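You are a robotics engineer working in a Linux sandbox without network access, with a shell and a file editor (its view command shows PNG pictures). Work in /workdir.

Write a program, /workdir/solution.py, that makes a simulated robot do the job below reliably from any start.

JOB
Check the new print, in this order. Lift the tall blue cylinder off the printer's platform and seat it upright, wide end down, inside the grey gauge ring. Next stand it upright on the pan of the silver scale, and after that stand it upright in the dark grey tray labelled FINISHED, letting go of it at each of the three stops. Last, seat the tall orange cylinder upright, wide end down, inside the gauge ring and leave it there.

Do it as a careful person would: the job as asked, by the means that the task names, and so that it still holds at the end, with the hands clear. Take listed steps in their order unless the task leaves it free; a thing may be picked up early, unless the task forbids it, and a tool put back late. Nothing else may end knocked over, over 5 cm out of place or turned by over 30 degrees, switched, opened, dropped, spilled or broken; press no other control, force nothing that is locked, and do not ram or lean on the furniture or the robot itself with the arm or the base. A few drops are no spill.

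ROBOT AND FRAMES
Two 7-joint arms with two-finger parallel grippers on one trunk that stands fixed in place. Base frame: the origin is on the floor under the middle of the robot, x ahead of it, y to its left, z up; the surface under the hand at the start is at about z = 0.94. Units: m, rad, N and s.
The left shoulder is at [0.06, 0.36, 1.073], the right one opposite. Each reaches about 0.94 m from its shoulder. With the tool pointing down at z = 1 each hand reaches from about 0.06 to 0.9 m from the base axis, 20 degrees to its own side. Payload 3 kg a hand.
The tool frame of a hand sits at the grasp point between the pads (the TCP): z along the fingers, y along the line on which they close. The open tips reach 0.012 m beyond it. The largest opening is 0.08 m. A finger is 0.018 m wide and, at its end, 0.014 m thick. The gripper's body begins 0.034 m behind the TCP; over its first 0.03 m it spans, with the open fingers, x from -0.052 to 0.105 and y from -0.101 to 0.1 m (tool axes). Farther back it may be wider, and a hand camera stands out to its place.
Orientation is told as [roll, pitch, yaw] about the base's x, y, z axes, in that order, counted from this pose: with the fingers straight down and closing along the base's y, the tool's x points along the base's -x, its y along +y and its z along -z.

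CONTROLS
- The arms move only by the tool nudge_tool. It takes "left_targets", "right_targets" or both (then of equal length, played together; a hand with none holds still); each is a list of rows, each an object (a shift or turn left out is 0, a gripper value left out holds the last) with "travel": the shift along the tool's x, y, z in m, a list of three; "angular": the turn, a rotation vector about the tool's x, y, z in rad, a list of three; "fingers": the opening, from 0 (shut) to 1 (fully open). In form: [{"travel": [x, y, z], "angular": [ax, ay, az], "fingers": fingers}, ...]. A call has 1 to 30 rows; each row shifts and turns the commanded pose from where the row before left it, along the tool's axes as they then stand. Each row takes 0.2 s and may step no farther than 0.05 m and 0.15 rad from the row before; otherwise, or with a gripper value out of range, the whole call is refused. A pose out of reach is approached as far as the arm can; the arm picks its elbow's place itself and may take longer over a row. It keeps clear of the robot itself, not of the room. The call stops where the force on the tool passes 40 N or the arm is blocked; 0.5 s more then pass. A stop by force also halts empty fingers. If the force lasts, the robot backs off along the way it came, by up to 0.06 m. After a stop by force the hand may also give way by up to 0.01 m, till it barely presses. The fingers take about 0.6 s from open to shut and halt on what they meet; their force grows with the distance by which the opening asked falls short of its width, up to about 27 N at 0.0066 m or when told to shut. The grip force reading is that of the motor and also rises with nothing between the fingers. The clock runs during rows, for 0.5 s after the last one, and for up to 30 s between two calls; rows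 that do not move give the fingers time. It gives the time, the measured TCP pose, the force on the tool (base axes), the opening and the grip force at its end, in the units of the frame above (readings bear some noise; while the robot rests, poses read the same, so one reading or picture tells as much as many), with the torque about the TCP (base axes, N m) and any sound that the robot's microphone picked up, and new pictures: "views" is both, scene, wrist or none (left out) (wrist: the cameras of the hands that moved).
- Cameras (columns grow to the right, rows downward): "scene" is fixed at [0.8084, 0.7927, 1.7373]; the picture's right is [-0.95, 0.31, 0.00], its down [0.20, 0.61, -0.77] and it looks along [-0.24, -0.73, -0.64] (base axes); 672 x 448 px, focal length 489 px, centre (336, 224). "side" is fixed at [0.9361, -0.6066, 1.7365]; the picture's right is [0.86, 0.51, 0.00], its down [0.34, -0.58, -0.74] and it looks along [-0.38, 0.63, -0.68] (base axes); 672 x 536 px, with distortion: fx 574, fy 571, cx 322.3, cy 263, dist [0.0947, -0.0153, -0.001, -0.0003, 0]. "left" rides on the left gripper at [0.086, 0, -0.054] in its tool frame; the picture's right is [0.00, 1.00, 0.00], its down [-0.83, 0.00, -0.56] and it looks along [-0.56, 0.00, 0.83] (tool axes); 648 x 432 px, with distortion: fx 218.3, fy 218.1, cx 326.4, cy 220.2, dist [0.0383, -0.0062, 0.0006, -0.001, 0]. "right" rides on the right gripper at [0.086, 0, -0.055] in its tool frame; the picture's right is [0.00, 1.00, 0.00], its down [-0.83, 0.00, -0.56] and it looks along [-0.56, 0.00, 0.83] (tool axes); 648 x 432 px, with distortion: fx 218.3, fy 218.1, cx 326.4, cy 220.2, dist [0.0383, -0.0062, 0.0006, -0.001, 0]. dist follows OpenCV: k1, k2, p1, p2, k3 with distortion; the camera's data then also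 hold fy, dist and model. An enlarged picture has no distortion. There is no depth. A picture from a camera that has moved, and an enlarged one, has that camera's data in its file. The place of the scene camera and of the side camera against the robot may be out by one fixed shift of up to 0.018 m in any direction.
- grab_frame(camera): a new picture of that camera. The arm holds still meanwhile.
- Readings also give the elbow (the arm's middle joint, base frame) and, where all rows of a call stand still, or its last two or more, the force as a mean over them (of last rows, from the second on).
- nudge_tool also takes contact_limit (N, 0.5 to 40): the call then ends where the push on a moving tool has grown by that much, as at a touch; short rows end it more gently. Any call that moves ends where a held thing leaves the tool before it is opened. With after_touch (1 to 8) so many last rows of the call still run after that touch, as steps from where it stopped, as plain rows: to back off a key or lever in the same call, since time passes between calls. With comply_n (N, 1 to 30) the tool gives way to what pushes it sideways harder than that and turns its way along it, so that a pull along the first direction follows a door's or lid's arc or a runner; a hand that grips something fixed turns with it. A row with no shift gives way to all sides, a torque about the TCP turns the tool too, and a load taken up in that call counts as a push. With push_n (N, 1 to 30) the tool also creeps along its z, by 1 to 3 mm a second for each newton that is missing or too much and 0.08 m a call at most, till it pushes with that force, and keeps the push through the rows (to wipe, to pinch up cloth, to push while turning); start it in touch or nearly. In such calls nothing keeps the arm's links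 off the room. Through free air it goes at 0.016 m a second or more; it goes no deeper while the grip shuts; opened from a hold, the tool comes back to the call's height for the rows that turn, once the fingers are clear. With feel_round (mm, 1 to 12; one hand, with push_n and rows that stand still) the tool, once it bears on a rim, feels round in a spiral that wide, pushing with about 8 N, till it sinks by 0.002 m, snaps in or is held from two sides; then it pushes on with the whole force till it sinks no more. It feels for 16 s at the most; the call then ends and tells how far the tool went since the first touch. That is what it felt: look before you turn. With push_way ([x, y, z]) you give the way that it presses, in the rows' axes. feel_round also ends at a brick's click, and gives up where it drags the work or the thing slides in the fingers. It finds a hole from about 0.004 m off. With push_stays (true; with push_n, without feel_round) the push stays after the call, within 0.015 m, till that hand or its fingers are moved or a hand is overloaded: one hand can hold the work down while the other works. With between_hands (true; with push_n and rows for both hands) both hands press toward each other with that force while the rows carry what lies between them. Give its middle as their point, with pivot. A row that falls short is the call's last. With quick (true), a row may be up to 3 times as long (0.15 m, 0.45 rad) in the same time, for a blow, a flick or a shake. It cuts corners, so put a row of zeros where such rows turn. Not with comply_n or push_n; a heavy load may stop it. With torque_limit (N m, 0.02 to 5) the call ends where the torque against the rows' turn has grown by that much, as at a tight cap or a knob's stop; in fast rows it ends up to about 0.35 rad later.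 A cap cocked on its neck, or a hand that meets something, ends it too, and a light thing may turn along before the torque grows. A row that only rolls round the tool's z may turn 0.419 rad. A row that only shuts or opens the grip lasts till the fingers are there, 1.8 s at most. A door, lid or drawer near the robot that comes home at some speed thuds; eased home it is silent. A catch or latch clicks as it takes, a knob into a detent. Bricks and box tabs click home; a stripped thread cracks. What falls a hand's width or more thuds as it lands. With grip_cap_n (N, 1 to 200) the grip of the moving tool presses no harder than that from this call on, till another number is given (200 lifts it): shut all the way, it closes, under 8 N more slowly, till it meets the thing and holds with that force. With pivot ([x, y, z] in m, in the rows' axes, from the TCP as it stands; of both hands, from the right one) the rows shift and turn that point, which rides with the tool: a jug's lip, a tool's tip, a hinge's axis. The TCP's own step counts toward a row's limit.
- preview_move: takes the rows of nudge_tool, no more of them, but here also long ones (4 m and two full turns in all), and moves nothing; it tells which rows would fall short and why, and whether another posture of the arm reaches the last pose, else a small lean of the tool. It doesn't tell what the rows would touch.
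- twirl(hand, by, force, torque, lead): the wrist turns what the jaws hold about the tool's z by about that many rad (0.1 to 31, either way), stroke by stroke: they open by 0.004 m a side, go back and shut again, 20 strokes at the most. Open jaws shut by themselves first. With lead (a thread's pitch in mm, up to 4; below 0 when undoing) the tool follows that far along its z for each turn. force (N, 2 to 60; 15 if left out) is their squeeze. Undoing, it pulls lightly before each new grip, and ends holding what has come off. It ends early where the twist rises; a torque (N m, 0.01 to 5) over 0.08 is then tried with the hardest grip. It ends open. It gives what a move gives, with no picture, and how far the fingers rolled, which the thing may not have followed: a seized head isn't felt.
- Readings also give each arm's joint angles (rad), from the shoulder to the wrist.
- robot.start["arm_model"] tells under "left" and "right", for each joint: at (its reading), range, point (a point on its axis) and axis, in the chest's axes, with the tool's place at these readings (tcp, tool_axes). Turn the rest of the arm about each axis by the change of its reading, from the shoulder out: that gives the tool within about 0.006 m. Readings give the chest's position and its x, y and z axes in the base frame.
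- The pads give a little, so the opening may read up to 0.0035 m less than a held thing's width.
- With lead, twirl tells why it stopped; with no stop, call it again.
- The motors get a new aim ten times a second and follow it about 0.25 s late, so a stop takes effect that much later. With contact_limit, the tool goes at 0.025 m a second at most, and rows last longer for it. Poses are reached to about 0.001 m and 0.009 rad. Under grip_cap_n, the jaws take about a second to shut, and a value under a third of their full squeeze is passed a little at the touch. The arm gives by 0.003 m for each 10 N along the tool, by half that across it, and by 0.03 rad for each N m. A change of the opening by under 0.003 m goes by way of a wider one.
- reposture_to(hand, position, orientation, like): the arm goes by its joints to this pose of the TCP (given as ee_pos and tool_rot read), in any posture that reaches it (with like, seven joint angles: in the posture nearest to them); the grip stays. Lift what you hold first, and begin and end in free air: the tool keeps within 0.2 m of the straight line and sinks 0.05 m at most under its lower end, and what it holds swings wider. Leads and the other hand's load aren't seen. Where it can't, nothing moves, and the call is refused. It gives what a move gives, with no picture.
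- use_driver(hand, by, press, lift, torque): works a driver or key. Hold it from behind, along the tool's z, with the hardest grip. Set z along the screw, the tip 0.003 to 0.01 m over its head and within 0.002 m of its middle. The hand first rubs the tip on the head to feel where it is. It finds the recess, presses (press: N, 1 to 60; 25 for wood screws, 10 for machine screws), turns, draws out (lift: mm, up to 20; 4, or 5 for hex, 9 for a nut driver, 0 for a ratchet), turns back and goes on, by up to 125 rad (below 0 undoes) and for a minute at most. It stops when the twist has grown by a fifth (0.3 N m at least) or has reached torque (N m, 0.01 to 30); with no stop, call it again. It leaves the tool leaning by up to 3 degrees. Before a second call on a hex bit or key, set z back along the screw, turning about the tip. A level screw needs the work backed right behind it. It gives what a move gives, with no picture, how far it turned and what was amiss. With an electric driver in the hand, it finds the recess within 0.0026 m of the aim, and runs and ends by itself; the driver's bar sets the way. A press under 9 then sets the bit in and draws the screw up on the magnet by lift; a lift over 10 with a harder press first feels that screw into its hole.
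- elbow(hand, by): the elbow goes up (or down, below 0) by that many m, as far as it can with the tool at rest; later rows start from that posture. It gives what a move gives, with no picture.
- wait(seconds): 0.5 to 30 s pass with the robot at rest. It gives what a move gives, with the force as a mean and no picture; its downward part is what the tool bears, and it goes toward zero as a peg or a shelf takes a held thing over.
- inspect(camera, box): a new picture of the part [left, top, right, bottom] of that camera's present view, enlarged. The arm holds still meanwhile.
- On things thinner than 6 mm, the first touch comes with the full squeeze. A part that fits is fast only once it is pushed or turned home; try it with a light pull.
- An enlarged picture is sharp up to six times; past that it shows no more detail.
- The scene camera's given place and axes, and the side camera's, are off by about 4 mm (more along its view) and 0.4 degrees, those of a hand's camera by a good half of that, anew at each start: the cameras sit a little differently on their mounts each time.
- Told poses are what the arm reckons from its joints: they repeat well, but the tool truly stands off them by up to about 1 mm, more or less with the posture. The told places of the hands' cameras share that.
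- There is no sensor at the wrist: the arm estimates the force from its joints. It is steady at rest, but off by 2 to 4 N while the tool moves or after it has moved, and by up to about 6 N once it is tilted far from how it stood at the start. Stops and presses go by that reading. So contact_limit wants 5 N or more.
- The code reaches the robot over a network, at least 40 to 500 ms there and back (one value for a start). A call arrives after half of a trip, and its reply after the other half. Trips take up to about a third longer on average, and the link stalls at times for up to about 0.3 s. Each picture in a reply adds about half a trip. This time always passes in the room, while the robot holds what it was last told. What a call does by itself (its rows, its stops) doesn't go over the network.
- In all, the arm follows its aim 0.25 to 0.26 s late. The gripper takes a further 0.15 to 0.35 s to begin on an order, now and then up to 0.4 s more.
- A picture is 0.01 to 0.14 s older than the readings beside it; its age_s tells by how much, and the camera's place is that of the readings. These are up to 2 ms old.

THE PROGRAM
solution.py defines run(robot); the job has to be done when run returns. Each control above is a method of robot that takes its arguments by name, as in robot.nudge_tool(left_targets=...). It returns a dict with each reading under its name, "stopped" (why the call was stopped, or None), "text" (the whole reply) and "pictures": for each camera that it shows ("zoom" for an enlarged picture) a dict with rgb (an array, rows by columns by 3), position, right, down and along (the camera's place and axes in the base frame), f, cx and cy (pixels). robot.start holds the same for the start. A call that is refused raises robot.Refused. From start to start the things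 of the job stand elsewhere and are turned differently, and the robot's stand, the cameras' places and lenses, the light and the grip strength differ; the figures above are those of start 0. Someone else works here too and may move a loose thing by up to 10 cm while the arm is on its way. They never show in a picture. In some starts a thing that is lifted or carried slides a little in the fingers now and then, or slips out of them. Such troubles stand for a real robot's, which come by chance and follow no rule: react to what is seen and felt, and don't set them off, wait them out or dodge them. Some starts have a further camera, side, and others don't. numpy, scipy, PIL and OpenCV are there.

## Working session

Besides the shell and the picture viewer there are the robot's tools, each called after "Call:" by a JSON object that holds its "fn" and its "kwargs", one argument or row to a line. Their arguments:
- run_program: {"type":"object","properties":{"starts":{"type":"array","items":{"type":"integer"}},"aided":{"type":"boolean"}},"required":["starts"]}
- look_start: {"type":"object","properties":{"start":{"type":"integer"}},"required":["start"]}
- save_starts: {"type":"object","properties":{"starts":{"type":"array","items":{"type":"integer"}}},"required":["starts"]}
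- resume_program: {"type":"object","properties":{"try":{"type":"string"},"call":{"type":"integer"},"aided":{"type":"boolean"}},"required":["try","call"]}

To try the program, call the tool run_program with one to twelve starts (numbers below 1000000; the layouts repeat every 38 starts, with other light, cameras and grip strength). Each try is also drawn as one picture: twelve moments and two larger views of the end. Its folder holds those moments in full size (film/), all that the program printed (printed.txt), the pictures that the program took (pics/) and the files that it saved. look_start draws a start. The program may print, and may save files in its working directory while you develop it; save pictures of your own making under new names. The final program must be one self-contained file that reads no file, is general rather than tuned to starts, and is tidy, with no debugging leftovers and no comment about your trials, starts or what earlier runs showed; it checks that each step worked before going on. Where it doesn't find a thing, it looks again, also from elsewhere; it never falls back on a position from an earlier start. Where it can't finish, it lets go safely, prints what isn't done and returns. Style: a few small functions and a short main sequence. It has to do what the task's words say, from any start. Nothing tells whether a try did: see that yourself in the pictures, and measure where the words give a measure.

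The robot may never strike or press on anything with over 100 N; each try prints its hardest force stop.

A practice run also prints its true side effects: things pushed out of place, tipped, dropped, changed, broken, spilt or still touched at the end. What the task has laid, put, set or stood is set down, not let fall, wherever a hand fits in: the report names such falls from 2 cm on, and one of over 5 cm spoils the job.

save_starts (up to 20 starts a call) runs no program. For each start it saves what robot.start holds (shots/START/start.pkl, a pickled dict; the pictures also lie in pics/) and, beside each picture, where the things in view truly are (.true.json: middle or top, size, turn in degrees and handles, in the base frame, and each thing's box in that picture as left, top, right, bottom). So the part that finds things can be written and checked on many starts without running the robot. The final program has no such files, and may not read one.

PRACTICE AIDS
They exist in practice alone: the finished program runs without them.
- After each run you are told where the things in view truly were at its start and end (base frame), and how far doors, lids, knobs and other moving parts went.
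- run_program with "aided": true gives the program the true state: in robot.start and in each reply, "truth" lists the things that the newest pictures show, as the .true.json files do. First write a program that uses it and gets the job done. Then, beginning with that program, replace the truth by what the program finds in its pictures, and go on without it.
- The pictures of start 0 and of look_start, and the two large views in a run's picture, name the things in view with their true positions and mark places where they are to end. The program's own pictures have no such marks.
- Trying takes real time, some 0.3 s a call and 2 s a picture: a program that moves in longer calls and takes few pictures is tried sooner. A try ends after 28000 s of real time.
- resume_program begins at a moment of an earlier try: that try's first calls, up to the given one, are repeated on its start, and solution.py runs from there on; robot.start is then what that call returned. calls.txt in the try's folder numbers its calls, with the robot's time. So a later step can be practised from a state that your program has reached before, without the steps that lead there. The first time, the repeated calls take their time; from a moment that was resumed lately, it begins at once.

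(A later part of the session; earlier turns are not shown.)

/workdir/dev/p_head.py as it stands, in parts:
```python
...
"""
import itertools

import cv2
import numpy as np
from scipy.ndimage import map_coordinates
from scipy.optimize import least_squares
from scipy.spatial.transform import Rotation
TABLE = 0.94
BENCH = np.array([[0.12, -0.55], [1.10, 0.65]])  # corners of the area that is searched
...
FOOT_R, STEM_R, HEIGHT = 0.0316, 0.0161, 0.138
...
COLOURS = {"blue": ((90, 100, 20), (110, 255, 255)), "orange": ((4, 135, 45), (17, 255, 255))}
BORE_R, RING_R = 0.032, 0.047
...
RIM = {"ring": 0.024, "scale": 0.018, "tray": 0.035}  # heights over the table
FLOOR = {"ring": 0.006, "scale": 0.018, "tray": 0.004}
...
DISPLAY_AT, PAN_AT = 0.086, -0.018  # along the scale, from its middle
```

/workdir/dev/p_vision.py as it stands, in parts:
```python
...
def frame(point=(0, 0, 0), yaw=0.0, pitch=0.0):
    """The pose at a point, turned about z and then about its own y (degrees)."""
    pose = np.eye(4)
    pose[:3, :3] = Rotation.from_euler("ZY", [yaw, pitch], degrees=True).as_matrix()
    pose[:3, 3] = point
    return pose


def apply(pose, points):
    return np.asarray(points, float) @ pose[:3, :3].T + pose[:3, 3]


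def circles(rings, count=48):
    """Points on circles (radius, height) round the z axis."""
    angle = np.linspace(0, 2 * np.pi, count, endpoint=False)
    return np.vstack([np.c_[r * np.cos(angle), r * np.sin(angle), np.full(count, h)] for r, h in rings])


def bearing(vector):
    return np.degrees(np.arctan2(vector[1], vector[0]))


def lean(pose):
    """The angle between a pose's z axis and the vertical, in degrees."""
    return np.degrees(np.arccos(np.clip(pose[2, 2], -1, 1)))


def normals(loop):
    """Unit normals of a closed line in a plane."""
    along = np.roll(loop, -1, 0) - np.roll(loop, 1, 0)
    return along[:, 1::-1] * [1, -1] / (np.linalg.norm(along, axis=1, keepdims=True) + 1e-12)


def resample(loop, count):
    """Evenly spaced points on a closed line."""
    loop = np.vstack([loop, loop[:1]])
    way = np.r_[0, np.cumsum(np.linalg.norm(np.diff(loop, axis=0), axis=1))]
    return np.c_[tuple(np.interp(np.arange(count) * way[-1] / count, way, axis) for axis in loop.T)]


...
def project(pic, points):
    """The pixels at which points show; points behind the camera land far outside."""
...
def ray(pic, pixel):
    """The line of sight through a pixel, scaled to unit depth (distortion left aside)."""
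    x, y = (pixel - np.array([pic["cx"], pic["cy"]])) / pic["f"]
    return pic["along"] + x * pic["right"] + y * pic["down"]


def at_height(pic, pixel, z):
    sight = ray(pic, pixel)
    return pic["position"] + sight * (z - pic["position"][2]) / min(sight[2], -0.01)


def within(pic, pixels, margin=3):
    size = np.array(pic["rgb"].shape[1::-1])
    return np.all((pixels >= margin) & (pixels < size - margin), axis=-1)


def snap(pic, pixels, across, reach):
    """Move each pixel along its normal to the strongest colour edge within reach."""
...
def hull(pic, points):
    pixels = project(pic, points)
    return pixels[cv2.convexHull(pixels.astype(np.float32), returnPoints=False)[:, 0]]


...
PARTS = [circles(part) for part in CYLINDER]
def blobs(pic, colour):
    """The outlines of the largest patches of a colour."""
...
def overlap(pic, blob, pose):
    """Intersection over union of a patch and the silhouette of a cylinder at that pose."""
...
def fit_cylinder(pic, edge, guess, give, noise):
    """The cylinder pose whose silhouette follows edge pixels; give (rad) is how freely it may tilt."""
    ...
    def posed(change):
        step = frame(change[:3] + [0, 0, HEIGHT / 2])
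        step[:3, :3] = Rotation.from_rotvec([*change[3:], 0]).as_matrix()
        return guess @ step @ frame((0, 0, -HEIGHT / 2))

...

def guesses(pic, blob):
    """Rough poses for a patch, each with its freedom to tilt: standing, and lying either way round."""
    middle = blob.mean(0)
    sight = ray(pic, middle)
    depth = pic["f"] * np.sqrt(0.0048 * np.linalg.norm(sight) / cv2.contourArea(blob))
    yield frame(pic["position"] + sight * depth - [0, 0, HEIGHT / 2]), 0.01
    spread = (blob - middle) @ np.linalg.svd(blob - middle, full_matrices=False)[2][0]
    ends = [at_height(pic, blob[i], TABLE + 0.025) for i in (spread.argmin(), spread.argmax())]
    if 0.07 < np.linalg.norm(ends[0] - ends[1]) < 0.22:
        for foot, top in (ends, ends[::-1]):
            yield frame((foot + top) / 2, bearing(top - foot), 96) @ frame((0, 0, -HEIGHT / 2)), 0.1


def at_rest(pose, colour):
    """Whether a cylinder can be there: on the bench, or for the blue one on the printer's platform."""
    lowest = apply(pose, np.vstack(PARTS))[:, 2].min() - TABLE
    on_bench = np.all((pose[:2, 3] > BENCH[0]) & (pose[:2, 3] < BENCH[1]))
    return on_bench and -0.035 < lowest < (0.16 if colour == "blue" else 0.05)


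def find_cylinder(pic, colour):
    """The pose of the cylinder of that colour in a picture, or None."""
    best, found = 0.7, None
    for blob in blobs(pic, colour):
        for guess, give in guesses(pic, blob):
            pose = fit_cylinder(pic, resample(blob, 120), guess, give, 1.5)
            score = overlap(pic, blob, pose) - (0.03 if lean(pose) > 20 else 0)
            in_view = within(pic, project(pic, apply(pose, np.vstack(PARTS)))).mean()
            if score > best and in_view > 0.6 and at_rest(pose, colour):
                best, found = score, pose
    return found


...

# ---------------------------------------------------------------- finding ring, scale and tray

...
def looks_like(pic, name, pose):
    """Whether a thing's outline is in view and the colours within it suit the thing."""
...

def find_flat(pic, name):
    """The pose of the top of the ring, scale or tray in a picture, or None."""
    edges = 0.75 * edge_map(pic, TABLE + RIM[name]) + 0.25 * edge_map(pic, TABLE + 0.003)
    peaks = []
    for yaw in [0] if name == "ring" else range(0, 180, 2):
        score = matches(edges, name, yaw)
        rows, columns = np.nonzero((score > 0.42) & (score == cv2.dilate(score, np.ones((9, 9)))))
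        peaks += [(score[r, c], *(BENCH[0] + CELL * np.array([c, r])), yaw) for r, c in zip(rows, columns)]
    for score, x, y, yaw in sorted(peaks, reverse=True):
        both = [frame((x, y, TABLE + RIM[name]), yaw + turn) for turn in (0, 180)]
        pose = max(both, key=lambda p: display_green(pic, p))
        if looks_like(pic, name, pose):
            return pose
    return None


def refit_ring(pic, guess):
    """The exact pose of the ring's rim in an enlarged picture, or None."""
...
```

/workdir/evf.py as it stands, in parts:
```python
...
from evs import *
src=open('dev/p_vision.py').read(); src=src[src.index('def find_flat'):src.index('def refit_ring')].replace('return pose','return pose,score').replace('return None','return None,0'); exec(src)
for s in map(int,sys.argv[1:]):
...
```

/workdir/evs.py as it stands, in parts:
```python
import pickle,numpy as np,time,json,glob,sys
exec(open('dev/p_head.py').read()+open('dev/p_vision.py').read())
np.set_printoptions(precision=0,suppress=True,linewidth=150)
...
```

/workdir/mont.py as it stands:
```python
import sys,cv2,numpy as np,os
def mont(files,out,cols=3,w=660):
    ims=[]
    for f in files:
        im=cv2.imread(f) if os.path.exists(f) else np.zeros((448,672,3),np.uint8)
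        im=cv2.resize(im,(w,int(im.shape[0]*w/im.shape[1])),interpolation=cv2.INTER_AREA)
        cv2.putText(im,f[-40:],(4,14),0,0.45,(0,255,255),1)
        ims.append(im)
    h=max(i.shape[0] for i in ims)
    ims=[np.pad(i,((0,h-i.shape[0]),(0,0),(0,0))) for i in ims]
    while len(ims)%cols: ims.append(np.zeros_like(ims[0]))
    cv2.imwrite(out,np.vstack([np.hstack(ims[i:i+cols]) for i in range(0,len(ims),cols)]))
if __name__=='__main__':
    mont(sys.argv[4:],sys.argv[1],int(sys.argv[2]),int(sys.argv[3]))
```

```bash
cd /workdir && python3 - <<'E'
s=open('dev/p_vision.py').read()
old=s[s.index('def find_cylinder'):s.index('# ---------------------------------------------------------------- finding ring')]
new='''def find_cylinders(pic, colour):
    """Rough poses of what may be the cylinder of that colour, the likeliest first."""
    found = []
    for blob in blobs(pic, colour):
        for guess in guesses(pic, blob):
            pose = fit_cylinder(pic, resample(blob, 120), guess, 0.01 if stands(guess) else 0.1, 1.5)
            in_view = within(pic, project(pic, apply(pose, np.vstack(PARTS)))).mean()
            if in_view > 0.6 and at_rest(pose, colour, 0.06):
                found.append((overlap(pic, blob, pose) - 0.05 * (not stands(pose)), pose))
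    return [pose for score, pose in sorted(found, key=lambda f: -f[0]) if score > 0.62]


def refit_cylinder(pic, colour, guess, give):
    """The exact pose of a cylinder that is expected near a pose, or None."""
    blob = max(blobs(pic, colour), key=lambda b: overlap(pic, b, guess), default=None)
    if blob is None or overlap(pic, blob, guess) < 0.2:
        return None
    pose = fit_cylinder(pic, resample(blob, 200), guess, give, 1.5)
    for reach in (5, 2.5):
        loops = [resample(hull(pic, apply(pose, part)), 150) for part in PARTS]
        pixels, across = np.vstack(loops), np.vstack([normals(loop) for loop in loops])
        shown = gaps(pic, pose, pixels) > -0.5
        pose = fit_cylinder(pic, snap(pic, pixels[shown], across[shown], reach), pose, give, reach / 5)
    return pose if overlap(pic, blob, pose) > 0.75 else None


'''
s=s.replace(old,new)
old=s[s.index('def guesses'):s.index('def find_cylinders')]
new='''def guesses(pic, blob):
    """Rough poses for a patch: standing, and lying either way round."""
    middle = blob.mean(0)
    sight = ray(pic, middle)
    depth = pic["f"] * np.sqrt(0.0048 * np.linalg.norm(sight) / cv2.contourArea(blob))
    yield frame(pic["position"] + sight * depth - [0, 0, HEIGHT / 2])
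    spread = (blob - middle) @ np.linalg.svd(blob - middle, full_matrices=False)[2][0]
    ends = [at_height(pic, blob[i], TABLE + 0.025) for i in (spread.argmin(), spread.argmax())]
    if 0.07 < np.linalg.norm(ends[0] - ends[1]) < 0.22:
        for foot, top in (ends, ends[::-1]):
            yield frame((foot + top) / 2, bearing(top - foot), 96) @ frame((0, 0, -HEIGHT / 2))


def at_rest(pose, colour, slack):
    """Whether a cylinder can be there: on the bench, or for the blue one on the printer's platform."""
    lowest = apply(pose, np.vstack(PARTS))[:, 2].min() - TABLE
    on_bench = np.all((pose[:2, 3] > BENCH[0]) & (pose[:2, 3] < BENCH[1]))
    return on_bench and -slack < lowest < slack + (0.12 if colour == "blue" else 0.025)


'''
s=s.replace(old,new)
s=s.replace('''def normals(loop):''','''def stands(pose):
    return lean(pose) < 20


def apart(a, b):
    """The distance between two poses, as seen from above."""
    return np.linalg.norm(a[:2, 3] - b[:2, 3])


def between(poses, step, turn):
    """The straight way through poses, in steps of at most that length and angle."""
    way = [poses[0]]
    for a, b in zip(poses, poses[1:]):
        spin = Rotation.from_matrix(a[:3, :3].T @ b[:3, :3]).as_rotvec()
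        count = int(max(np.linalg.norm(b[:3, 3] - a[:3, 3]) / step, np.linalg.norm(spin) / turn)) + 1
        for share in np.arange(1, count + 1) / count:
            way.append(frame((1 - share) * a[:3, 3] + share * b[:3, 3]))
            way[-1][:3, :3] = a[:3, :3] @ Rotation.from_rotvec(share * spin).as_matrix()
    return way


def normals(loop):''')
s=s.replace('''def apply(pose, points):''','''def up(height):
    return frame((0, 0, height))


def apply(pose, points):''')
s=s.replace("frame((0, 0, -HEIGHT / 2))","up(-HEIGHT / 2)")
s=s.replace('''def find_flat(pic, name):
    """The pose of the top of the ring, scale or tray in a picture, or None."""''','''def find_flat(pic, name, last=None):
    """The pose of the top of the ring, scale or tray, or None. Where it was last, it may be part hidden."""''')
s=s.replace('''        if looks_like(pic, name, pose):
''','''        unmoved = last is not None and apart(pose, last) < 0.02
        if (unmoved or score > (0.68 if name == "tray" else 0.6)) and looks_like(pic, name, pose):
''')
open('dev/p_vision.py','w').write(s)
h=open('dev/p_head.py').read()
h=h.replace("import itertools\n\n","").replace("import numpy as np\n","import numpy as np\nfrom numpy.linalg import inv\n")
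open('dev/p_head.py','w').write(h)
E
cat > dev/p_motion.py <<'E'


# ---------------------------------------------------------------- the hands

# Boxes (low corner, high corner) round fingers, gripper and wrist, and round a cylinder.
HAND_BOXES = np.array([[[-0.01, -0.056, -0.034], [0.01, 0.056, 0.012]],
                       [[-0.052, -0.101, -0.13], [0.105, 0.101, -0.034]],
                       [[-0.07, -0.1, -0.3], [0.15, 0.1, -0.13]]])
CYLINDER_BOX = np.array([[[-FOOT_R, -FOOT_R, 0], [FOOT_R, FOOT_R, HEIGHT]]])


class Setback(Exception):
    """A step didn't work out and has to be begun anew."""


class Hand:
    """One arm with its gripper."""

    def __init__(self, robot, name):
        self.robot, self.name, self.reply = robot, name, robot.start
        self.side = 1 if name == "left" else -1
        self.shoulder = np.add(robot.start["chest position"], robot.start["arm_model"][name]["point"][1])
        self.home = frame((0.33, 0.5 * self.side, 1.33), -35 * self.side, 180)
        self.held = None  # the colour of the cylinder in the fingers
        self.hold = None  # the tool's pose in that cylinder's frame

    def pose(self):
        pose = frame(self.reply[f"{self.name}_ee_pos"], pitch=180)
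        pose[:3, :3] = Rotation.from_euler("xyz", self.reply[f"{self.name}_tool_rot"]).as_matrix() @ pose[:3, :3]
        return pose

    def load(self):
        """The pose of the cylinder in the fingers."""
        return self.pose() @ inv(self.hold)

    def has_stem(self):
        return abs(self.reply[f"{self.name}_gripper_width"] - 2 * STEM_R) < 0.005

    def rows(self, poses, step, turn):
        way = between([self.pose(), *poses], step, turn)
        return [{"travel": s[:3, 3].tolist(), "angular": Rotation.from_matrix(s[:3, :3]).as_rotvec().tolist()}
                for s in (inv(a) @ b for a, b in zip(way, way[1:]))]

    def nudge(self, rows, **options):
        """Play rows; tells whether they were stopped."""
        for first in range(0, len(rows), 30):
            self.reply = self.robot.nudge_tool(**{f"{self.name}_targets": rows[first:first + 30]}, **options)
            if self.held and not self.has_stem():
                colour, self.held = self.held, None
                raise Setback(f"the {colour} cylinder slipped out of the fingers")
            if self.reply["stopped"]:
                return True
        return False

    def go(self, *poses, step=0.035):
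        """Move through free air."""
        stopped = self.nudge(self.rows(poses, step, 0.12))
        if stopped or np.linalg.norm(self.pose()[:3, 3] - poses[-1][:3, 3]) > 0.012:
            raise Setback(f"the {self.name} hand didn't get where it should")

    def feel(self, *poses, step=0.002):
        """Move slowly; tells whether a touch ended the move."""
        return self.nudge(self.rows(poses, step, 0.03), contact_limit=6)

    def reaches(self, poses):
        reply = self.robot.preview_move(**{f"{self.name}_targets": self.rows(poses, 0.3, 0.8)})
        return "every row is in reach" in reply["text"]

    def open(self):
        self.held = None
        if self.reply[f"{self.name}_gripper_width"] < 0.075:
            self.nudge([{"fingers": 1.0}])


def distance(boxes, pose, points):
    """The least distance of points from boxes that ride with a pose."""
    local = apply(inv(pose), points)[:, None]
    return np.linalg.norm(np.maximum(np.maximum(boxes[:, 0] - local, local - boxes[:, 1]), 0), axis=2).min()
E
cat > dev/p_task.py <<'E'


# ---------------------------------------------------------------- the workplace

BODY = circles([(FOOT_R, 0), (FOOT_R, 0.012)] + [(STEM_R, h) for h in np.linspace(0.05, HEIGHT, 5)], 12)
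OTHER = {"blue": "orange", "orange": "blue"}
LOOKOUTS = [(0.36, 0.2, 1.33, 0), (0.5, 0.15, 1.3, 20), (0.5, 0.35, 1.33, 0), (0.3, 0.05, 1.28, 0)]  # x, y, z, tilt
OVERHEAD = TABLE + 0.29  # at this height of the tool a held cylinder passes over a standing one


class Cell:
    """The robot's hands and cameras, and where things were last seen."""

    def __init__(self, robot):
        self.robot = robot
        self.hands = [Hand(robot, "right"), Hand(robot, "left")]
        self.seen = {}

    def picture(self, camera):
        return self.robot.grab_frame(camera=camera)["pictures"][camera]

    def close_up(self, camera, pic, points):
        """An enlarged picture of the part of a view in which points lie."""
        pixels, size = project(pic, points), np.array(pic["rgb"].shape[1::-1])
        low, high = np.clip(pixels.min(0) - 10, 0, size - 40), np.clip(pixels.max(0) + 10, 40, size)
        box = np.r_[low, np.maximum(high, low + 40)].astype(int).tolist()
        return self.robot.inspect(camera=camera, box=box)["pictures"]["zoom"]

    def spot_cylinder(self, camera, pic, colour):
        for guess in find_cylinders(pic, colour)[:3]:
            zoom = self.close_up(camera, pic, apply(guess, BODY))
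            pose = refit_cylinder(zoom, colour, guess, 0.01 if stands(guess) else 0.1)
            if pose is not None and at_rest(pose, colour, 0.03):
                return pose
        return None

    def look(self, camera, *names):
        """Note where a camera sees things; gives the names of those that it doesn't see."""
        pic = self.picture(camera)
        poses = {name: self.spot_cylinder(camera, pic, name) if name in COLOURS
                 else find_flat(pic, name, self.seen.get(name)) for name in names}
        self.seen.update({name: pose for name, pose in poses.items() if pose is not None})
        return [name for name in names if poses[name] is None]

    def viewpoints(self):
        """Cameras to look through: first as they stand, then with the free hands led elsewhere."""
        free = [hand for hand in self.hands if not hand.held]
        yield from (hand.name for hand in free)
        for x, y, z, tilt in LOOKOUTS:
            for hand in free:
                self.travel(hand, frame((x, y * hand.side, z), 0, 180 - tilt))
                yield hand.name
                self.travel(hand, hand.home)
        yield from (camera for camera in ("scene", "side") if camera in self.robot.start["pictures"])

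    def survey(self, *names):
        for camera in self.viewpoints():
            names = self.look(camera, *names)
            if not names:
                return
        raise Setback(f"can't find: {', '.join(names)}")

    def measure_ring(self, hand):
        """The exact pose of the ring, which the hand's camera has just seen, or None."""
        points = apply(self.seen["ring"], circles([(RING_R + 0.005, 0)]))
        return refit_ring(self.close_up(hand.name, self.picture(hand.name), points), self.seen["ring"])

    def measure_hold(self, hand):
        """See how the cylinder sits in the fingers now."""
        zoom = self.close_up(hand.name, self.picture(hand.name), apply(hand.load(), BODY * 1.2 - [0, 0, 0.02]))
        pose = refit_cylinder(zoom, hand.held, hand.load(), 0.3)
        if pose is None:
            raise Setback(f"can't see how the {hand.held} cylinder is held")
        hand.hold = inv(pose) @ hand.pose()

    def clearance(self, tools, colours, hold=None):
        """How near the hand, and a cylinder in it, come to the named cylinders at these tool poses."""
        points = np.vstack([[0, 0, -9]] + [apply(self.seen[c], BODY) for c in colours if c in self.seen])
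        gaps = [distance(HAND_BOXES, tool, points) for tool in tools]
        return min(gaps + [distance(CYLINDER_BOX, tool @ inv(hold), points) for tool in tools if hold is not None])

    def travel(self, hand, target):
        """Go straight to a pose, or over the top where a cylinder is in the way."""
        ends = [hand.pose(), target]
        others, hold = ([OTHER[hand.held]], hand.hold) if hand.held else (COLOURS, None)
        needed = min(0.03, self.clearance(ends, others, hold) - 0.002)
        if self.clearance(between(ends, 0.02, 0.1), others, hold) < needed:
            hand.go(*(up(max(OVERHEAD - end[2, 3], 0)) @ end for end in ends))
        hand.go(target)

    def park(self, hands):
        for hand in hands:
            if apart(hand.pose(), hand.home) > 0.02:
                self.travel(hand, hand.home)


# ---------------------------------------------------------------- planning

GRIP_AT = 0.112  # over the foot; lower down, the cylinder's top would meet the gripper's body
CARRY = TABLE + 0.07  # the height of the foot on its way
TURNS = range(-90, 91, 10)

# Into the ring: the foot's far edge dips in and draws the ring round it, then the cylinder rights itself.
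# Each row gives that edge's shift past the bore's wall, its depth under the rim, and the cylinder's lean.
SEATING = [(-0.006, -0.008, 12), (-0.006, 0.003, 12), (0.003, 0.003, 12), (0.005, 0.003, 0), (0.005, 0.026, 0)]


def on_platform(pose):
    return pose[2, 3] > TABLE + 0.07


def place_of(goal, pose):
    """Where the foot is to stand on a thing with that pose."""
    return apply(pose, [PAN_AT * (goal == "scale"), 0, FLOOR[goal] - RIM[goal]])


def pick_route(spot, grip):
    """Tool poses for taking a cylinder: two to look from, the grasp, and the way out."""
    grasp = spot @ grip
    lifted = up(max(0.02, CARRY - spot[2, 3])) @ spot
    way_out = [lifted, lifted @ frame((-0.2, 0, 0))] if on_platform(spot) else [lifted]
    return [grasp @ up(-0.14), grasp @ up(-0.06), grasp] + [pose @ grip for pose in way_out]


def place_route(goal, spot, hold, side):
    """Tool poses for setting a cylinder down: one to look from, one above the spot, and the way down."""
    above = up(CARRY - spot[2, 3]) @ spot
    back = 0.002 * (180 - lean(hold))
    if goal == "ring":
        rim = spot @ up(RIM[goal] - FLOOR[goal])
        way = [rim @ frame((FOOT_R + past, 0, -depth), 0, tip) @ frame((-FOOT_R, 0, 0))
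               for past, depth, tip in SEATING]
        return [pose @ hold for pose in (above @ frame((-back - 0.02, 0.12 * side, 0)), above, *way)]
    return [pose @ hold for pose in (above @ frame((-back - 0.06, 0, 0)), above, spot @ up(0.012), spot @ up(-0.012))]


def strain(cell, hand, route, colour, hold):
    """A price for coming close to the other cylinder or to the end of the arm's reach."""
    stretch = max(np.linalg.norm(apply(tool, [0, 0, -0.21]) - hand.shoulder) for tool in route)
    return 60 * max(0.045 - cell.clearance(route, [OTHER[colour]], hold), 0) + 25 * max(stretch - 0.73, 0)


def best_pick(cell, hand, colour, grip):
    """The price and the yaw of the best direction from which to take a cylinder."""
    foot = cell.seen[colour][:3, 3]
    radial = bearing(foot - hand.shoulder)
    return min((strain(cell, hand, pick_route(frame(foot, radial + turn), grip), colour, grip) + abs(turn) / 100,
                radial + turn) for turn in ([0] if on_platform(cell.seen[colour]) else TURNS))


def best_place(cell, hand, colour, goal, hold):
    """The price, the yaw and the side to look from of the best way to set a cylinder down."""
    foot = place_of(goal, cell.seen[goal])
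    radial = bearing(foot - hand.shoulder)
    return min((strain(cell, hand, place_route(goal, frame(foot, radial + turn), hold, side), colour, hold)
                + abs(turn) / 100 + 0.01 * (side != hand.side), radial + turn, side)
               for turn in TURNS for side in (1, -1))


def plan(cell, colour, goal):
    """The hand, its grip and its yaw with which to take a cylinder so that it can reach the goal."""
    start, options = cell.seen[colour], []
    for hand in cell.hands:
        for tilt in (45, 50, 55, 60) if on_platform(start) else (0, 10, 20, 30, 40, 50):
            grip = frame((0, 0, GRIP_AT), 0, 180 - tilt)
            taking, yaw = best_pick(cell, hand, colour, grip)
            putting, end_yaw, side = best_place(cell, hand, colour, goal, grip)
            route = (pick_route(frame(start[:3, 3], yaw), grip)
                     + place_route(goal, frame(place_of(goal, cell.seen[goal]), end_yaw), grip, side))
            options.append((taking + putting + tilt / 100, hand, grip, yaw, route))
    for price, hand, grip, yaw, route in sorted(options, key=lambda option: option[0]):
        if price < 6 and hand.reaches(route):
            return hand, grip, yaw
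    raise Setback(f"no hand can bring the {colour} cylinder to the {goal}")


# ---------------------------------------------------------------- the steps

def pick(cell, hand, colour, grip, yaw):
    """Take a standing cylinder by its stem, looking twice on the way in, and lift it clear."""
    def route():
        return pick_route(frame(cell.seen[colour][:3, 3], yaw), grip)

    for stage, allowed in enumerate((0.04, 0.012)):
        expected = cell.seen[colour]
        cell.travel(hand, route()[stage])
        if cell.look(hand.name, colour) or apart(cell.seen[colour], expected) > allowed:
            raise Setback(f"the {colour} cylinder isn't where it was")
    _, near, grasp, *way_out = route()
    if hand.feel(near, grasp, step=0.005):
        raise Setback(f"the fingers met something on the way to the {colour} cylinder")
    hand.nudge([{"fingers": 0.0}])
    if not hand.has_stem():
        raise Setback(f"the fingers missed the {colour} cylinder")
    hand.held, hand.hold = colour, grip
    hand.go(way_out[0], step=0.008)
    hand.go(way_out[-1])


def set_down(cell, hand, goal):
    """One try at bringing the held cylinder down on the goal; tells whether it rests there."""
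    _, yaw, side = best_place(cell, hand, hand.held, goal, hand.hold)
    expected = cell.seen[goal]
    cell.travel(hand, place_route(goal, frame(place_of(goal, expected), yaw), hand.hold, side)[0])
    if cell.look(hand.name, goal):
        cell.survey(goal)
        cell.park(other for other in cell.hands if other is not hand)
        return False
    pose = cell.measure_ring(hand) if goal == "ring" else cell.seen[goal]
    if pose is None or apart(pose, expected) > 0.04:
        return False
    spot = frame(place_of(goal, pose), yaw)
    cell.travel(hand, place_route(goal, spot, hand.hold, side)[1])
    cell.measure_hold(hand)
    _, above, entry, *way = place_route(goal, spot, hand.hold, side)
    hand.go(entry, step=0.012)
    touched = hand.feel(*way)
    if touched and abs(hand.load()[2, 3] - spot[2, 3]) < 0.006:
        return True
    hand.go(above, step=0.008)
    return False


def let_go(cell, hand):
    cell.seen[hand.held] = hand.load()
    hand.open()
    hand.go(hand.pose() @ up(-0.14), step=0.02)


def in_place(cell, colour, goal):
    """Whether the cylinder was last seen standing where the goal wants it."""
    offset = cell.seen[colour][:3, 3] - place_of(goal, cell.seen[goal])
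    return stands(cell.seen[colour]) and np.linalg.norm(offset[:2]) < (0.014 if goal == "ring" else 0.03)


def transfer(cell, colour, goal):
    """Take a cylinder to a goal, let go of it there and see that it stands."""
    cell.survey(colour, goal, OTHER[colour])
    hand, grip, yaw = plan(cell, colour, goal)
    cell.park(other for other in cell.hands if other is not hand)
    pick(cell, hand, colour, grip, yaw)
    if not any(set_down(cell, hand, goal) for _ in range(5)):
        raise Setback(f"the {colour} cylinder won't go down on the {goal}")
    let_go(cell, hand)
    cell.survey(*cell.look(hand.name, colour, goal))
    if not in_place(cell, colour, goal):
        raise Setback(f"the {colour} cylinder doesn't stand on the {goal}")
    cell.park(cell.hands)


def recover(cell):
    for hand in cell.hands:
        if not hand.held:
            hand.open()
            hand.go(hand.pose() @ up(-0.05))
    cell.park(cell.hands)


def accomplish(cell, colour, goal):
    for _ in range(4):
        try:
            transfer(cell, colour, goal)
            return True
        except Setback as setback:
            print(f"Trying again: {setback}.")
            if any(hand.held for hand in cell.hands):
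                return False
            recover(cell)
    return False


def run(robot):
    cell = Cell(robot)
    steps = [("blue", "ring"), ("blue", "scale"), ("blue", "tray"), ("orange", "ring")]
    cell.park(cell.hands)
    while steps and accomplish(cell, *steps[0]):
        steps.pop(0)
    for colour, goal in steps:
        print(f"Not done: {colour} cylinder to the {goal}.")
E
python3 - <<'E'
s=open('/workdir/dev/p_task.py').read()
s=s.replace('''        for camera in self.viewpoints():
            names = self.look(camera, *names)
            if not names:
                return
        raise Setback(f"can't find: {', '.join(names)}")''','''        cameras = self.viewpoints()
        while names:
            camera = next(cameras, None)
            if camera is None:
                raise Setback(f"can't find: {', '.join(names)}")
            names = self.look(camera, *names)''')
open('/workdir/dev/p_task.py','w').write(s)
E
cat > dev/spy.py <<'E'


# ======== DEV ONLY ========
import time as _t, pickle as _pk, traceback as _tb
np.set_printoptions(precision=1, suppress=True, linewidth=200)
_L = []; _V = []; _S = dict(n=0, t=0., truth={}, pic=None)
def _log(*a): _L.append(f"[{_S['n']} {_S['t']:.0f}s] " + " ".join(str(x) for x in a))
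def _f(v, k=1e3): return "(" + ",".join(f"{x*k:.1f}" for x in v) + ")"
def _note(r):
    if 'time_s' in r: _S['t'] = r['time_s']
    if r.get('pictures') and 'truth' in r:
        if 'zoom' not in r['pictures']: _S['truth'] = {}
        for t in r['truth']:
            if t['name'] == 'cylinder': _S['truth'].setdefault('cyl', []).append(t)
            elif 'top' in t: _S['truth'][{'gauge ring': 'ring', 'bench scale pan': 'scale', 'finished tray': 'tray'}.get(t['name'], t['name'])] = t
def _err(name, pose):
    T = _S['truth']
    if name in COLOURS:
        c = apply(pose, [0, 0, .069])
        if 'cyl' not in T: return ''
        t = min(T['cyl'], key=lambda t: np.linalg.norm(c - t['centre']))
        return f"err{_f(c - t['centre'])} truetilt {t['tilt']}"
    return f"err{_f(place_of(name, pose) - T[name]['top'])}" if name in T else ''
class _Spy:
    def __init__(s, robot): s._r = robot; s.start = robot.start; s.Refused = robot.Refused
    def __getattr__(s, k):
        f = getattr(s._r, k)
        def g(**a):
            _S['n'] += 1
            r = f(**a); _note(r)
            if k in ('grab_frame', 'inspect'): _S['pic'] = next(iter(r['pictures'].values()))
            if k == 'preview_move' and 'every row is in reach' not in r['text']: _log('  preview', r['text'][:160].replace('\n', ' '))
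            if k in ('nudge_tool', 'reposture_to'):
                h = a.get('hand') or ('left' if 'left_targets' in a else 'right')
                snd = {x: y for x, y in r.items() if 'sound' in x}
                if r['stopped'] or 'contact_limit' in a or snd: _log('  move', h, _f(r[h + '_ee_pos']), 'F', _f(r[h + '_wrist_force'], 1), 'w', r[h + '_gripper_width'], (r['stopped'] or '')[:70], snd or '')
            return r
        return g
def _wrap(owner, name, after):
    f = getattr(owner, name) if owner else globals()[name]
    def g(*a, **k):
        t = _t.process_time(); r = f(*a, **k); after(r, _t.process_time() - t, *a); return r
    setattr(owner, name, g) if owner else globals().__setitem__(name, g)
def _keep(**k): _V.append(dict(k, pic=_S['pic'], truth=dict(_S['truth']), call=_S['n']))
def _a_look(r, dt, c, cam, *names):
    _log('look', cam, ' '.join(f"{n}:" + ('NONE' if n in r else _f(c.seen[n][:3, 3]) + (f' lean{lean(c.seen[n]):.0f} ' if n in COLOURS and lean(c.seen[n]) > 1 else ' ') + _err(n, c.seen[n])) for n in names), f'{dt:.1f}s')
_wrap(Cell, 'look', _a_look)
_wrap(Cell, 'measure_ring', lambda r, dt, c, h: _log('ring', None if r is None else _f(r[:3, 3]) + _err('ring', r)))
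_wrap(Cell, 'measure_hold', lambda r, dt, c, h: _log('hold', 'tcp in cyl', _f(h.hold[:3, 3]), f'tilt {180 - lean(h.hold):.1f} lean {lean(h.load()):.1f}', _err(h.held, h.load())))
_wrap(None, 'plan', lambda r, dt, c, col, goal: _log('PLAN', col, goal, r[0].name, f'tilt {180 - lean(r[1]):.0f} yaw {r[2]:.0f} {dt:.1f}s'))
_wrap(None, 'set_down', lambda r, dt, c, h, goal: _log('set_down', r, 'foot', _f(h.load()[:3, 3]), f'yaw {bearing(h.load()[:, 0]):.0f} clear {c.clearance([h.pose()], [OTHER[h.held]], h.hold):.3f}'))
_wrap(None, 'refit_cylinder', lambda r, dt, pic, col, guess, *a: _keep(kind='cyl', colour=col, guess=guess, args=a, out=r))
_wrap(None, 'refit_ring', lambda r, dt, pic, guess: _keep(kind='ring', guess=guess, out=r))
_print = print
def print(*a): _log('PRINT', *a); _print(*a)
_run = run
def run(robot):
    try: _run(_Spy(robot))
    except Exception: _log(_tb.format_exc()); _print(_tb.format_exc()[-600:])
    finally:
        _log('END'); open('log.txt', 'w').write('\n'.join(_L) + '\n'); _pk.dump(_V, open('fits.pkl', 'wb'))
E
cat > build.sh <<'E'
#!/bin/bash
cd /workdir
cat dev/p_head.py dev/p_vision.py dev/p_motion.py dev/p_task.py > final.py
if [ "$1" = final ]; then cp final.py solution.py; else cat final.py dev/spy.py > solution.py; fi
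python3 -c "import solution" && wc -l solution.py
E
chmod +x build.sh; ./build.sh
```

```text
759 solution.py
```

Call:
{"fn": "run_program", "kwargs": {
  "starts": [0,3],
  "aided": true
}}

```text
start 0: the program ran to its end; ended at 58 s after 46 calls; force stops 0; side effects: blue cylinder is still touched; picture: runs/010_start0/film.png
truly, at the start (base frame, m): cylinder middle [0.96, -0.217, 1.113], turned 90.0 degrees; gauge ring top [0.63, -0.03, 0.946], turned 90.0 degrees; bench scale pan top [0.512, -0.2, 0.958], turned 90.0 degrees; finished tray top [0.615, 0.298, 0.944], turned -113.0 degrees; cylinder middle [0.424, 0.256, 1.009], turned 110.0 degrees; finished tray middle [0.615, 0.298, 0.957], turned -113.0 degrees; bench scale middle [0.53, -0.2, 0.949], turned 90.0 degrees; bench scale tare button middle [0.616, -0.145, 0.959], slid to -0.0 (shut 0.0, open 0.002)
truly, at the end (base frame, m): cylinder middle [0.571, -0.204, 1.079], turned 111.0 degrees; gauge ring top [0.63, -0.03, 0.946], turned 90.0 degrees; bench scale pan top [0.512, -0.2, 0.958], turned 90.0 degrees; finished tray top [0.615, 0.298, 0.944], turned -113.0 degrees; cylinder middle [0.424, 0.256, 1.009], turned 110.0 degrees; bench scale middle [0.53, -0.2, 0.949], turned 90.0 degrees; bench scale tare button middle [0.616, -0.145, 0.959], slid to -0.0 (shut 0.0, open 0.002); gauge ring middle [0.63, -0.03, 0.952], turned 90.0 degrees; print platform middle [0.96, -0.218, 1.036], slid to 0.0 (shut 0.0, open 0.16); printer stop key middle [0.981, -0.038, 1.112], slid to -0.0 (shut 0.0, open 0.003); printer heat key middle [0.981, -0.043, 1.078], slid to -0.0 (shut 0.0, open 0.003)
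truly, parts that move: bench scale tare button slides from 0 (shut) to 2 (open) mm: -0 at the start, -0 to -0 on the way, -0 at the end; print platform slides from 0 (shut) to 160 (open) mm: 0 at the start, 0 to 0 on the way, 0 at the end; print head slides from -5 (shut) to 125 (open) mm: -0 at the start, -0 to -0 on the way, -0 at the end; filament feed lever turns from 0 (shut) to 60 (open) degrees: -0 at the start, -0 to -0 on the way, -0 at the end; upright cable chain slides from -2 (shut) to 168 (open) mm: 0 at the start, 0 to 0 on the way, 0 at the end; printer stop key slides from 0 (shut) to 3 (open) mm: -0 at the start, -0 to -0 on the way, -0 at the end; printer gantry slides from 0 (shut) to 168 (open) mm: 0 at the start, 0 to 0.1 on the way, 0.1 at the end; printer heat key slides from 0 (shut) to 3 (open) mm: -0 at the start, -0 to -0 on the way, -0 at the end
Trying again: the blue cylinder won't go down on the ring.
Not done: blue cylinder to the ring.
Not done: blue cylinder to the scale.
Not done: blue cylinder to the tray.
Not done: orange cylinder to the ring.

start 3: the program ran to its end; ended at 43 s after 32 calls; force stops 0; side effects: blue cylinder is still touched; picture: runs/010_start3/film.png
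truly, at the start (base frame, m): cylinder middle [0.86, -0.217, 1.113], turned 90.0 degrees; gauge ring top [0.53, -0.03, 0.946], turned 90.0 degrees; bench scale pan top [0.412, -0.2, 0.958], turned 90.0 degrees; finished tray top [0.579, 0.143, 0.944], turned 177.0 degrees; cylinder middle [0.357, -0.005, 1.009], turned -108.0 degrees; bench scale middle [0.43, -0.2, 0.949], turned 90.0 degrees; bench scale tare button middle [0.516, -0.145, 0.959], slid to -0.0 (shut 0.0, open 0.002); finished tray middle [0.579, 0.143, 0.957], turned 177.0 degrees; glue stick cap middle [0.79, 0.285, 1.022], turned -100.0 degrees; cube with shifted layers middle [0.681, 0.277, 0.952], turned 136.0 degrees; gauge ring middle [0.53, -0.03, 0.952], turned 90.0 degrees; glue stick middle [0.79, 0.285, 0.982], turned -100.0 degrees
truly, at the end (base frame, m): cylinder middle [0.528, -0.038, 1.08], turned 145.0 degrees; gauge ring top [0.53, -0.03, 0.946], turned 90.0 degrees; bench scale pan top [0.412, -0.2, 0.958], turned 90.0 degrees; finished tray top [0.579, 0.143, 0.944], turned 177.0 degrees; cylinder middle [0.357, -0.005, 1.009], turned -108.0 degrees; gauge ring middle [0.53, -0.03, 0.952], turned 90.0 degrees; bench scale tare button middle [0.516, -0.145, 0.959], slid to -0.0 (shut 0.0, open 0.002); finished tray middle [0.579, 0.143, 0.957], turned 177.0 degrees; bench scale middle [0.43, -0.2, 0.949], turned 90.0 degrees; printer stop key middle [0.881, -0.038, 1.112], slid to -0.0 (shut 0.0, open 0.003); printer heat key middle [0.881, -0.043, 1.078], slid to -0.0 (shut 0.0, open 0.003); printer print key middle [0.881, 0.014, 1.112], slid to -0.0 (shut 0.0, open 0.003); printer park key middle [0.881, -0.012, 1.078], slid to -0.0 (shut 0.0, open 0.003); printer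 home key middle [0.881, 0.019, 1.078], slid to -0.0 (shut 0.0, open 0.003); printer power switch middle [0.879, 0.005, 1.009], turned to 12.0 degrees (shut -12.0, open 12.0); cube with shifted layers middle [0.681, 0.277, 0.952], turned 136.0 degrees
truly, parts that move: bench scale tare button slides from 0 (shut) to 2 (open) mm: -0 at the start, -0 to -0 on the way, -0 at the end; print head slides from -5 (shut) to 125 (open) mm: -0 at the start, -0 to -0 on the way, -0 at the end; upright cable chain slides from -2 (shut) to 168 (open) mm: 0 at the start, 0 to 0 on the way, 0 at the end; print platform slides from 0 (shut) to 160 (open) mm: 0 at the start, 0 to 0 on the way, -0 at the end; printer gantry slides from 0 (shut) to 168 (open) mm: 0 at the start, 0 to 0.1 on the way, 0.1 at the end; printer stop key slides from 0 (shut) to 3 (open) mm: -0 at the start, -0 to -0 on the way, -0 at the end; printer heat key slides from 0 (shut) to 3 (open) mm: -0 at the start, -0 to -0 on the way, -0 at the end; printer park key slides from 0 (shut) to 3 (open) mm: -0 at the start, -0 to -0 on the way, -0 at the end
Trying again: can't see how the blue cylinder is held.
Not done: blue cylinder to the ring.
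Not done: blue cylinder to the scale.
Not done: blue cylinder to the tray.
Not done: orange cylinder to the ring.
```

```bash
cd /workdir && cat runs/010_start0/log.txt runs/010_start3/log.txt; ls runs/010_start0/pics runs/010_start3/pics | tr '\n' ' '
```

```text
[5 5s] look right blue:(957.9,-220.1,1040.2) err(-1.6,-3.1,-3.8) truetilt 0 ring:(625.0,-35.0,964.0) err(-5.0,-5.0,0.0) orange:(422.2,256.7,938.6) err(-1.1,1.7,-1.5) truetilt 0 1.2s
[6 5s] PLAN blue ring right tilt 60 yaw 9 0.4s
[9 12s] look right blue:(957.6,-219.9,1042.2) lean1 err(-1.1,-2.7,-1.8) truetilt 0 0.3s
[12 14s] look right blue:(957.4,-219.7,1042.9) err(-1.5,-2.6,-1.1) truetilt 0 0.3s
[13 18s]   move right (957.0,-219.7,1154.7) F (-0.1,-1.1,-1.3) w 0.0799  
[18 26s] look right ring:NONE 0.2s
[19 26s] look left ring:NONE 0.2s
[21 29s] look left ring:(630.0,-30.0,964.0) err(0.0,-0.0,0.0) 0.1s
[22 32s] set_down False foot (563.9,-207.9,1009.4) yaw 30 clear 0.387
[24 33s] look right ring:NONE 0.2s
[25 33s] look left ring:NONE 0.2s
[27 36s] look left ring:(630.0,-32.5,964.0) err(0.0,-2.5,0.0) 0.2s
[28 39s] set_down False foot (568.7,-205.5,1010.5) yaw 30 clear 0.386
[30 39s] look right ring:NONE 0.2s
[31 39s] look left ring:NONE 0.2s
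[33 42s] look left ring:(630.0,-32.5,964.0) err(0.0,-2.5,0.0) 0.2s
[34 45s] set_down False foot (568.4,-206.3,1010.0) yaw 30 clear 0.387
[36 46s] look right ring:NONE 0.2s
[37 46s] look left ring:NONE 0.2s
[39 49s] look left ring:(630.0,-32.5,964.0) err(0.0,-2.5,0.0) 0.2s
[40 51s] set_down False foot (568.0,-206.0,1010.3) yaw 30 clear 0.386
[42 52s] look right ring:NONE 0.2s
[43 52s] look left ring:NONE 0.2s
[45 55s] look left ring:(630.0,-32.5,964.0) err(0.0,-2.5,0.0) 0.2s
[46 58s] set_down False foot (568.3,-205.7,1010.2) yaw 30 clear 0.387
[46 58s] PRINT Trying again: the blue cylinder won't go down on the ring.
[46 58s] PRINT Not done: blue cylinder to the ring.
[46 58s] PRINT Not done: blue cylinder to the scale.
[46 58s] PRINT Not done: blue cylinder to the tray.
[46 58s] PRINT Not done: orange cylinder to the ring.
[46 58s] END
[5 5s] look right blue:(864.8,-208.6,1038.5) err(4.5,7.8,-5.5) truetilt 0 ring:NONE orange:(357.5,3.4,935.1) err(0.8,9.4,-4.9) truetilt 0 1.2s
[6 5s] look left ring:NONE 0.2s
[8 11s] look right ring:(527.5,-27.5,964.0) err(-2.5,2.5,0.0) 0.2s
[9 11s] PLAN blue ring right tilt 45 yaw 11 0.4s
[12 15s] look right blue:(863.6,-212.5,1043.5) err(3.6,4.5,-0.5) truetilt 0 0.3s
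[15 18s] look right blue:(862.8,-212.7,1043.9) lean1 err(4.0,4.5,-0.1) truetilt 0 0.3s
[16 22s]   move right (863.1,-212.8,1156.5) F (-0.7,0.3,1.4) w 0.0799  
[21 30s] look right ring:NONE 0.2s
[22 30s] look left ring:NONE 0.1s
[24 34s] look left ring:(525.0,-32.5,964.0) err(-5.0,-2.5,0.0) 0.2s
[25 38s] set_down False foot (591.6,-178.2,1009.9) yaw 65 clear 0.207
[27 39s] look right ring:(527.5,-27.5,964.0) err(-2.5,2.5,0.0) 0.2s
[29 39s] ring (528.9,-33.7,967.6)err(-1.1,-3.7,3.6)
[32 42s] PRINT Trying again: can't see how the blue cylinder is held.
[32 42s] PRINT Not done: blue cylinder to the ring.
[32 42s] PRINT Not done: blue cylinder to the scale.
[32 42s] PRINT Not done: blue cylinder to the tray.
[32 42s] PRINT Not done: orange cylinder to the ring.
[32 42s] END
runs/010_start0/pics: 000_left.json 000_left.png 000_right.json 000_right.png 000_scene.json 000_scene.png 000_side.json 000_side.png 004_right.json 004_right.png 005_zoom.json 005_zoom.png 006_zoom.json 006_zoom.png 010_right.json 010_right.png 011_zoom.json 011_zoom.png 013_right.json 013_right.png 014_zoom.json 014_zoom.png 022_right.json 022_right.png 023_left.json 023_left.png 025_left.json 025_left.png 029_right.json 029_right.png 030_left.json 030_left.png 032_left.json 032_left.png 036_right.json 036_right.png 037_left.json 037_left.png 039_left.json 039_left.png 043_right.json 043_right.png 044_left.json 044_left.png 046_left.json 046_left.png 050_right.json 050_right.png 051_left.json 051_left.png 053_left.json 053_left.png  runs/010_start3/pics: 000_left.json 000_left.png 000_right.json 000_right.png 000_scene.json 000_scene.png 000_side.json 000_side.png 004_right.json 004_right.png 005_zoom.json 005_zoom.png 006_zoom.json 006_zoom.png 007_left.json 007_left.png 010_right.json 010_right.png 013_right.json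 013_right.png 014_zoom.json 014_zoom.png 017_right.json 017_right.png 018_zoom.json 018_zoom.png 026_right.json 026_right.png 027_left.json 027_left.png 030_left.json 030_left.png 033_right.json 033_right.png 034_right.json 034_right.png 036_zoom.json 036_zoom.png 038_right.json 038_right.png 039_zoom.json 039_zoom.png 
```

```bash
cd /workdir && python3 mont.py mine/m1.png 3 600 runs/010_start0/pics/{004_right,022_right,023_left}.png runs/010_start3/pics/{004_right,007_left,026_right,033_right,038_right,039_zoom}.png
```

```text
(no output)
```

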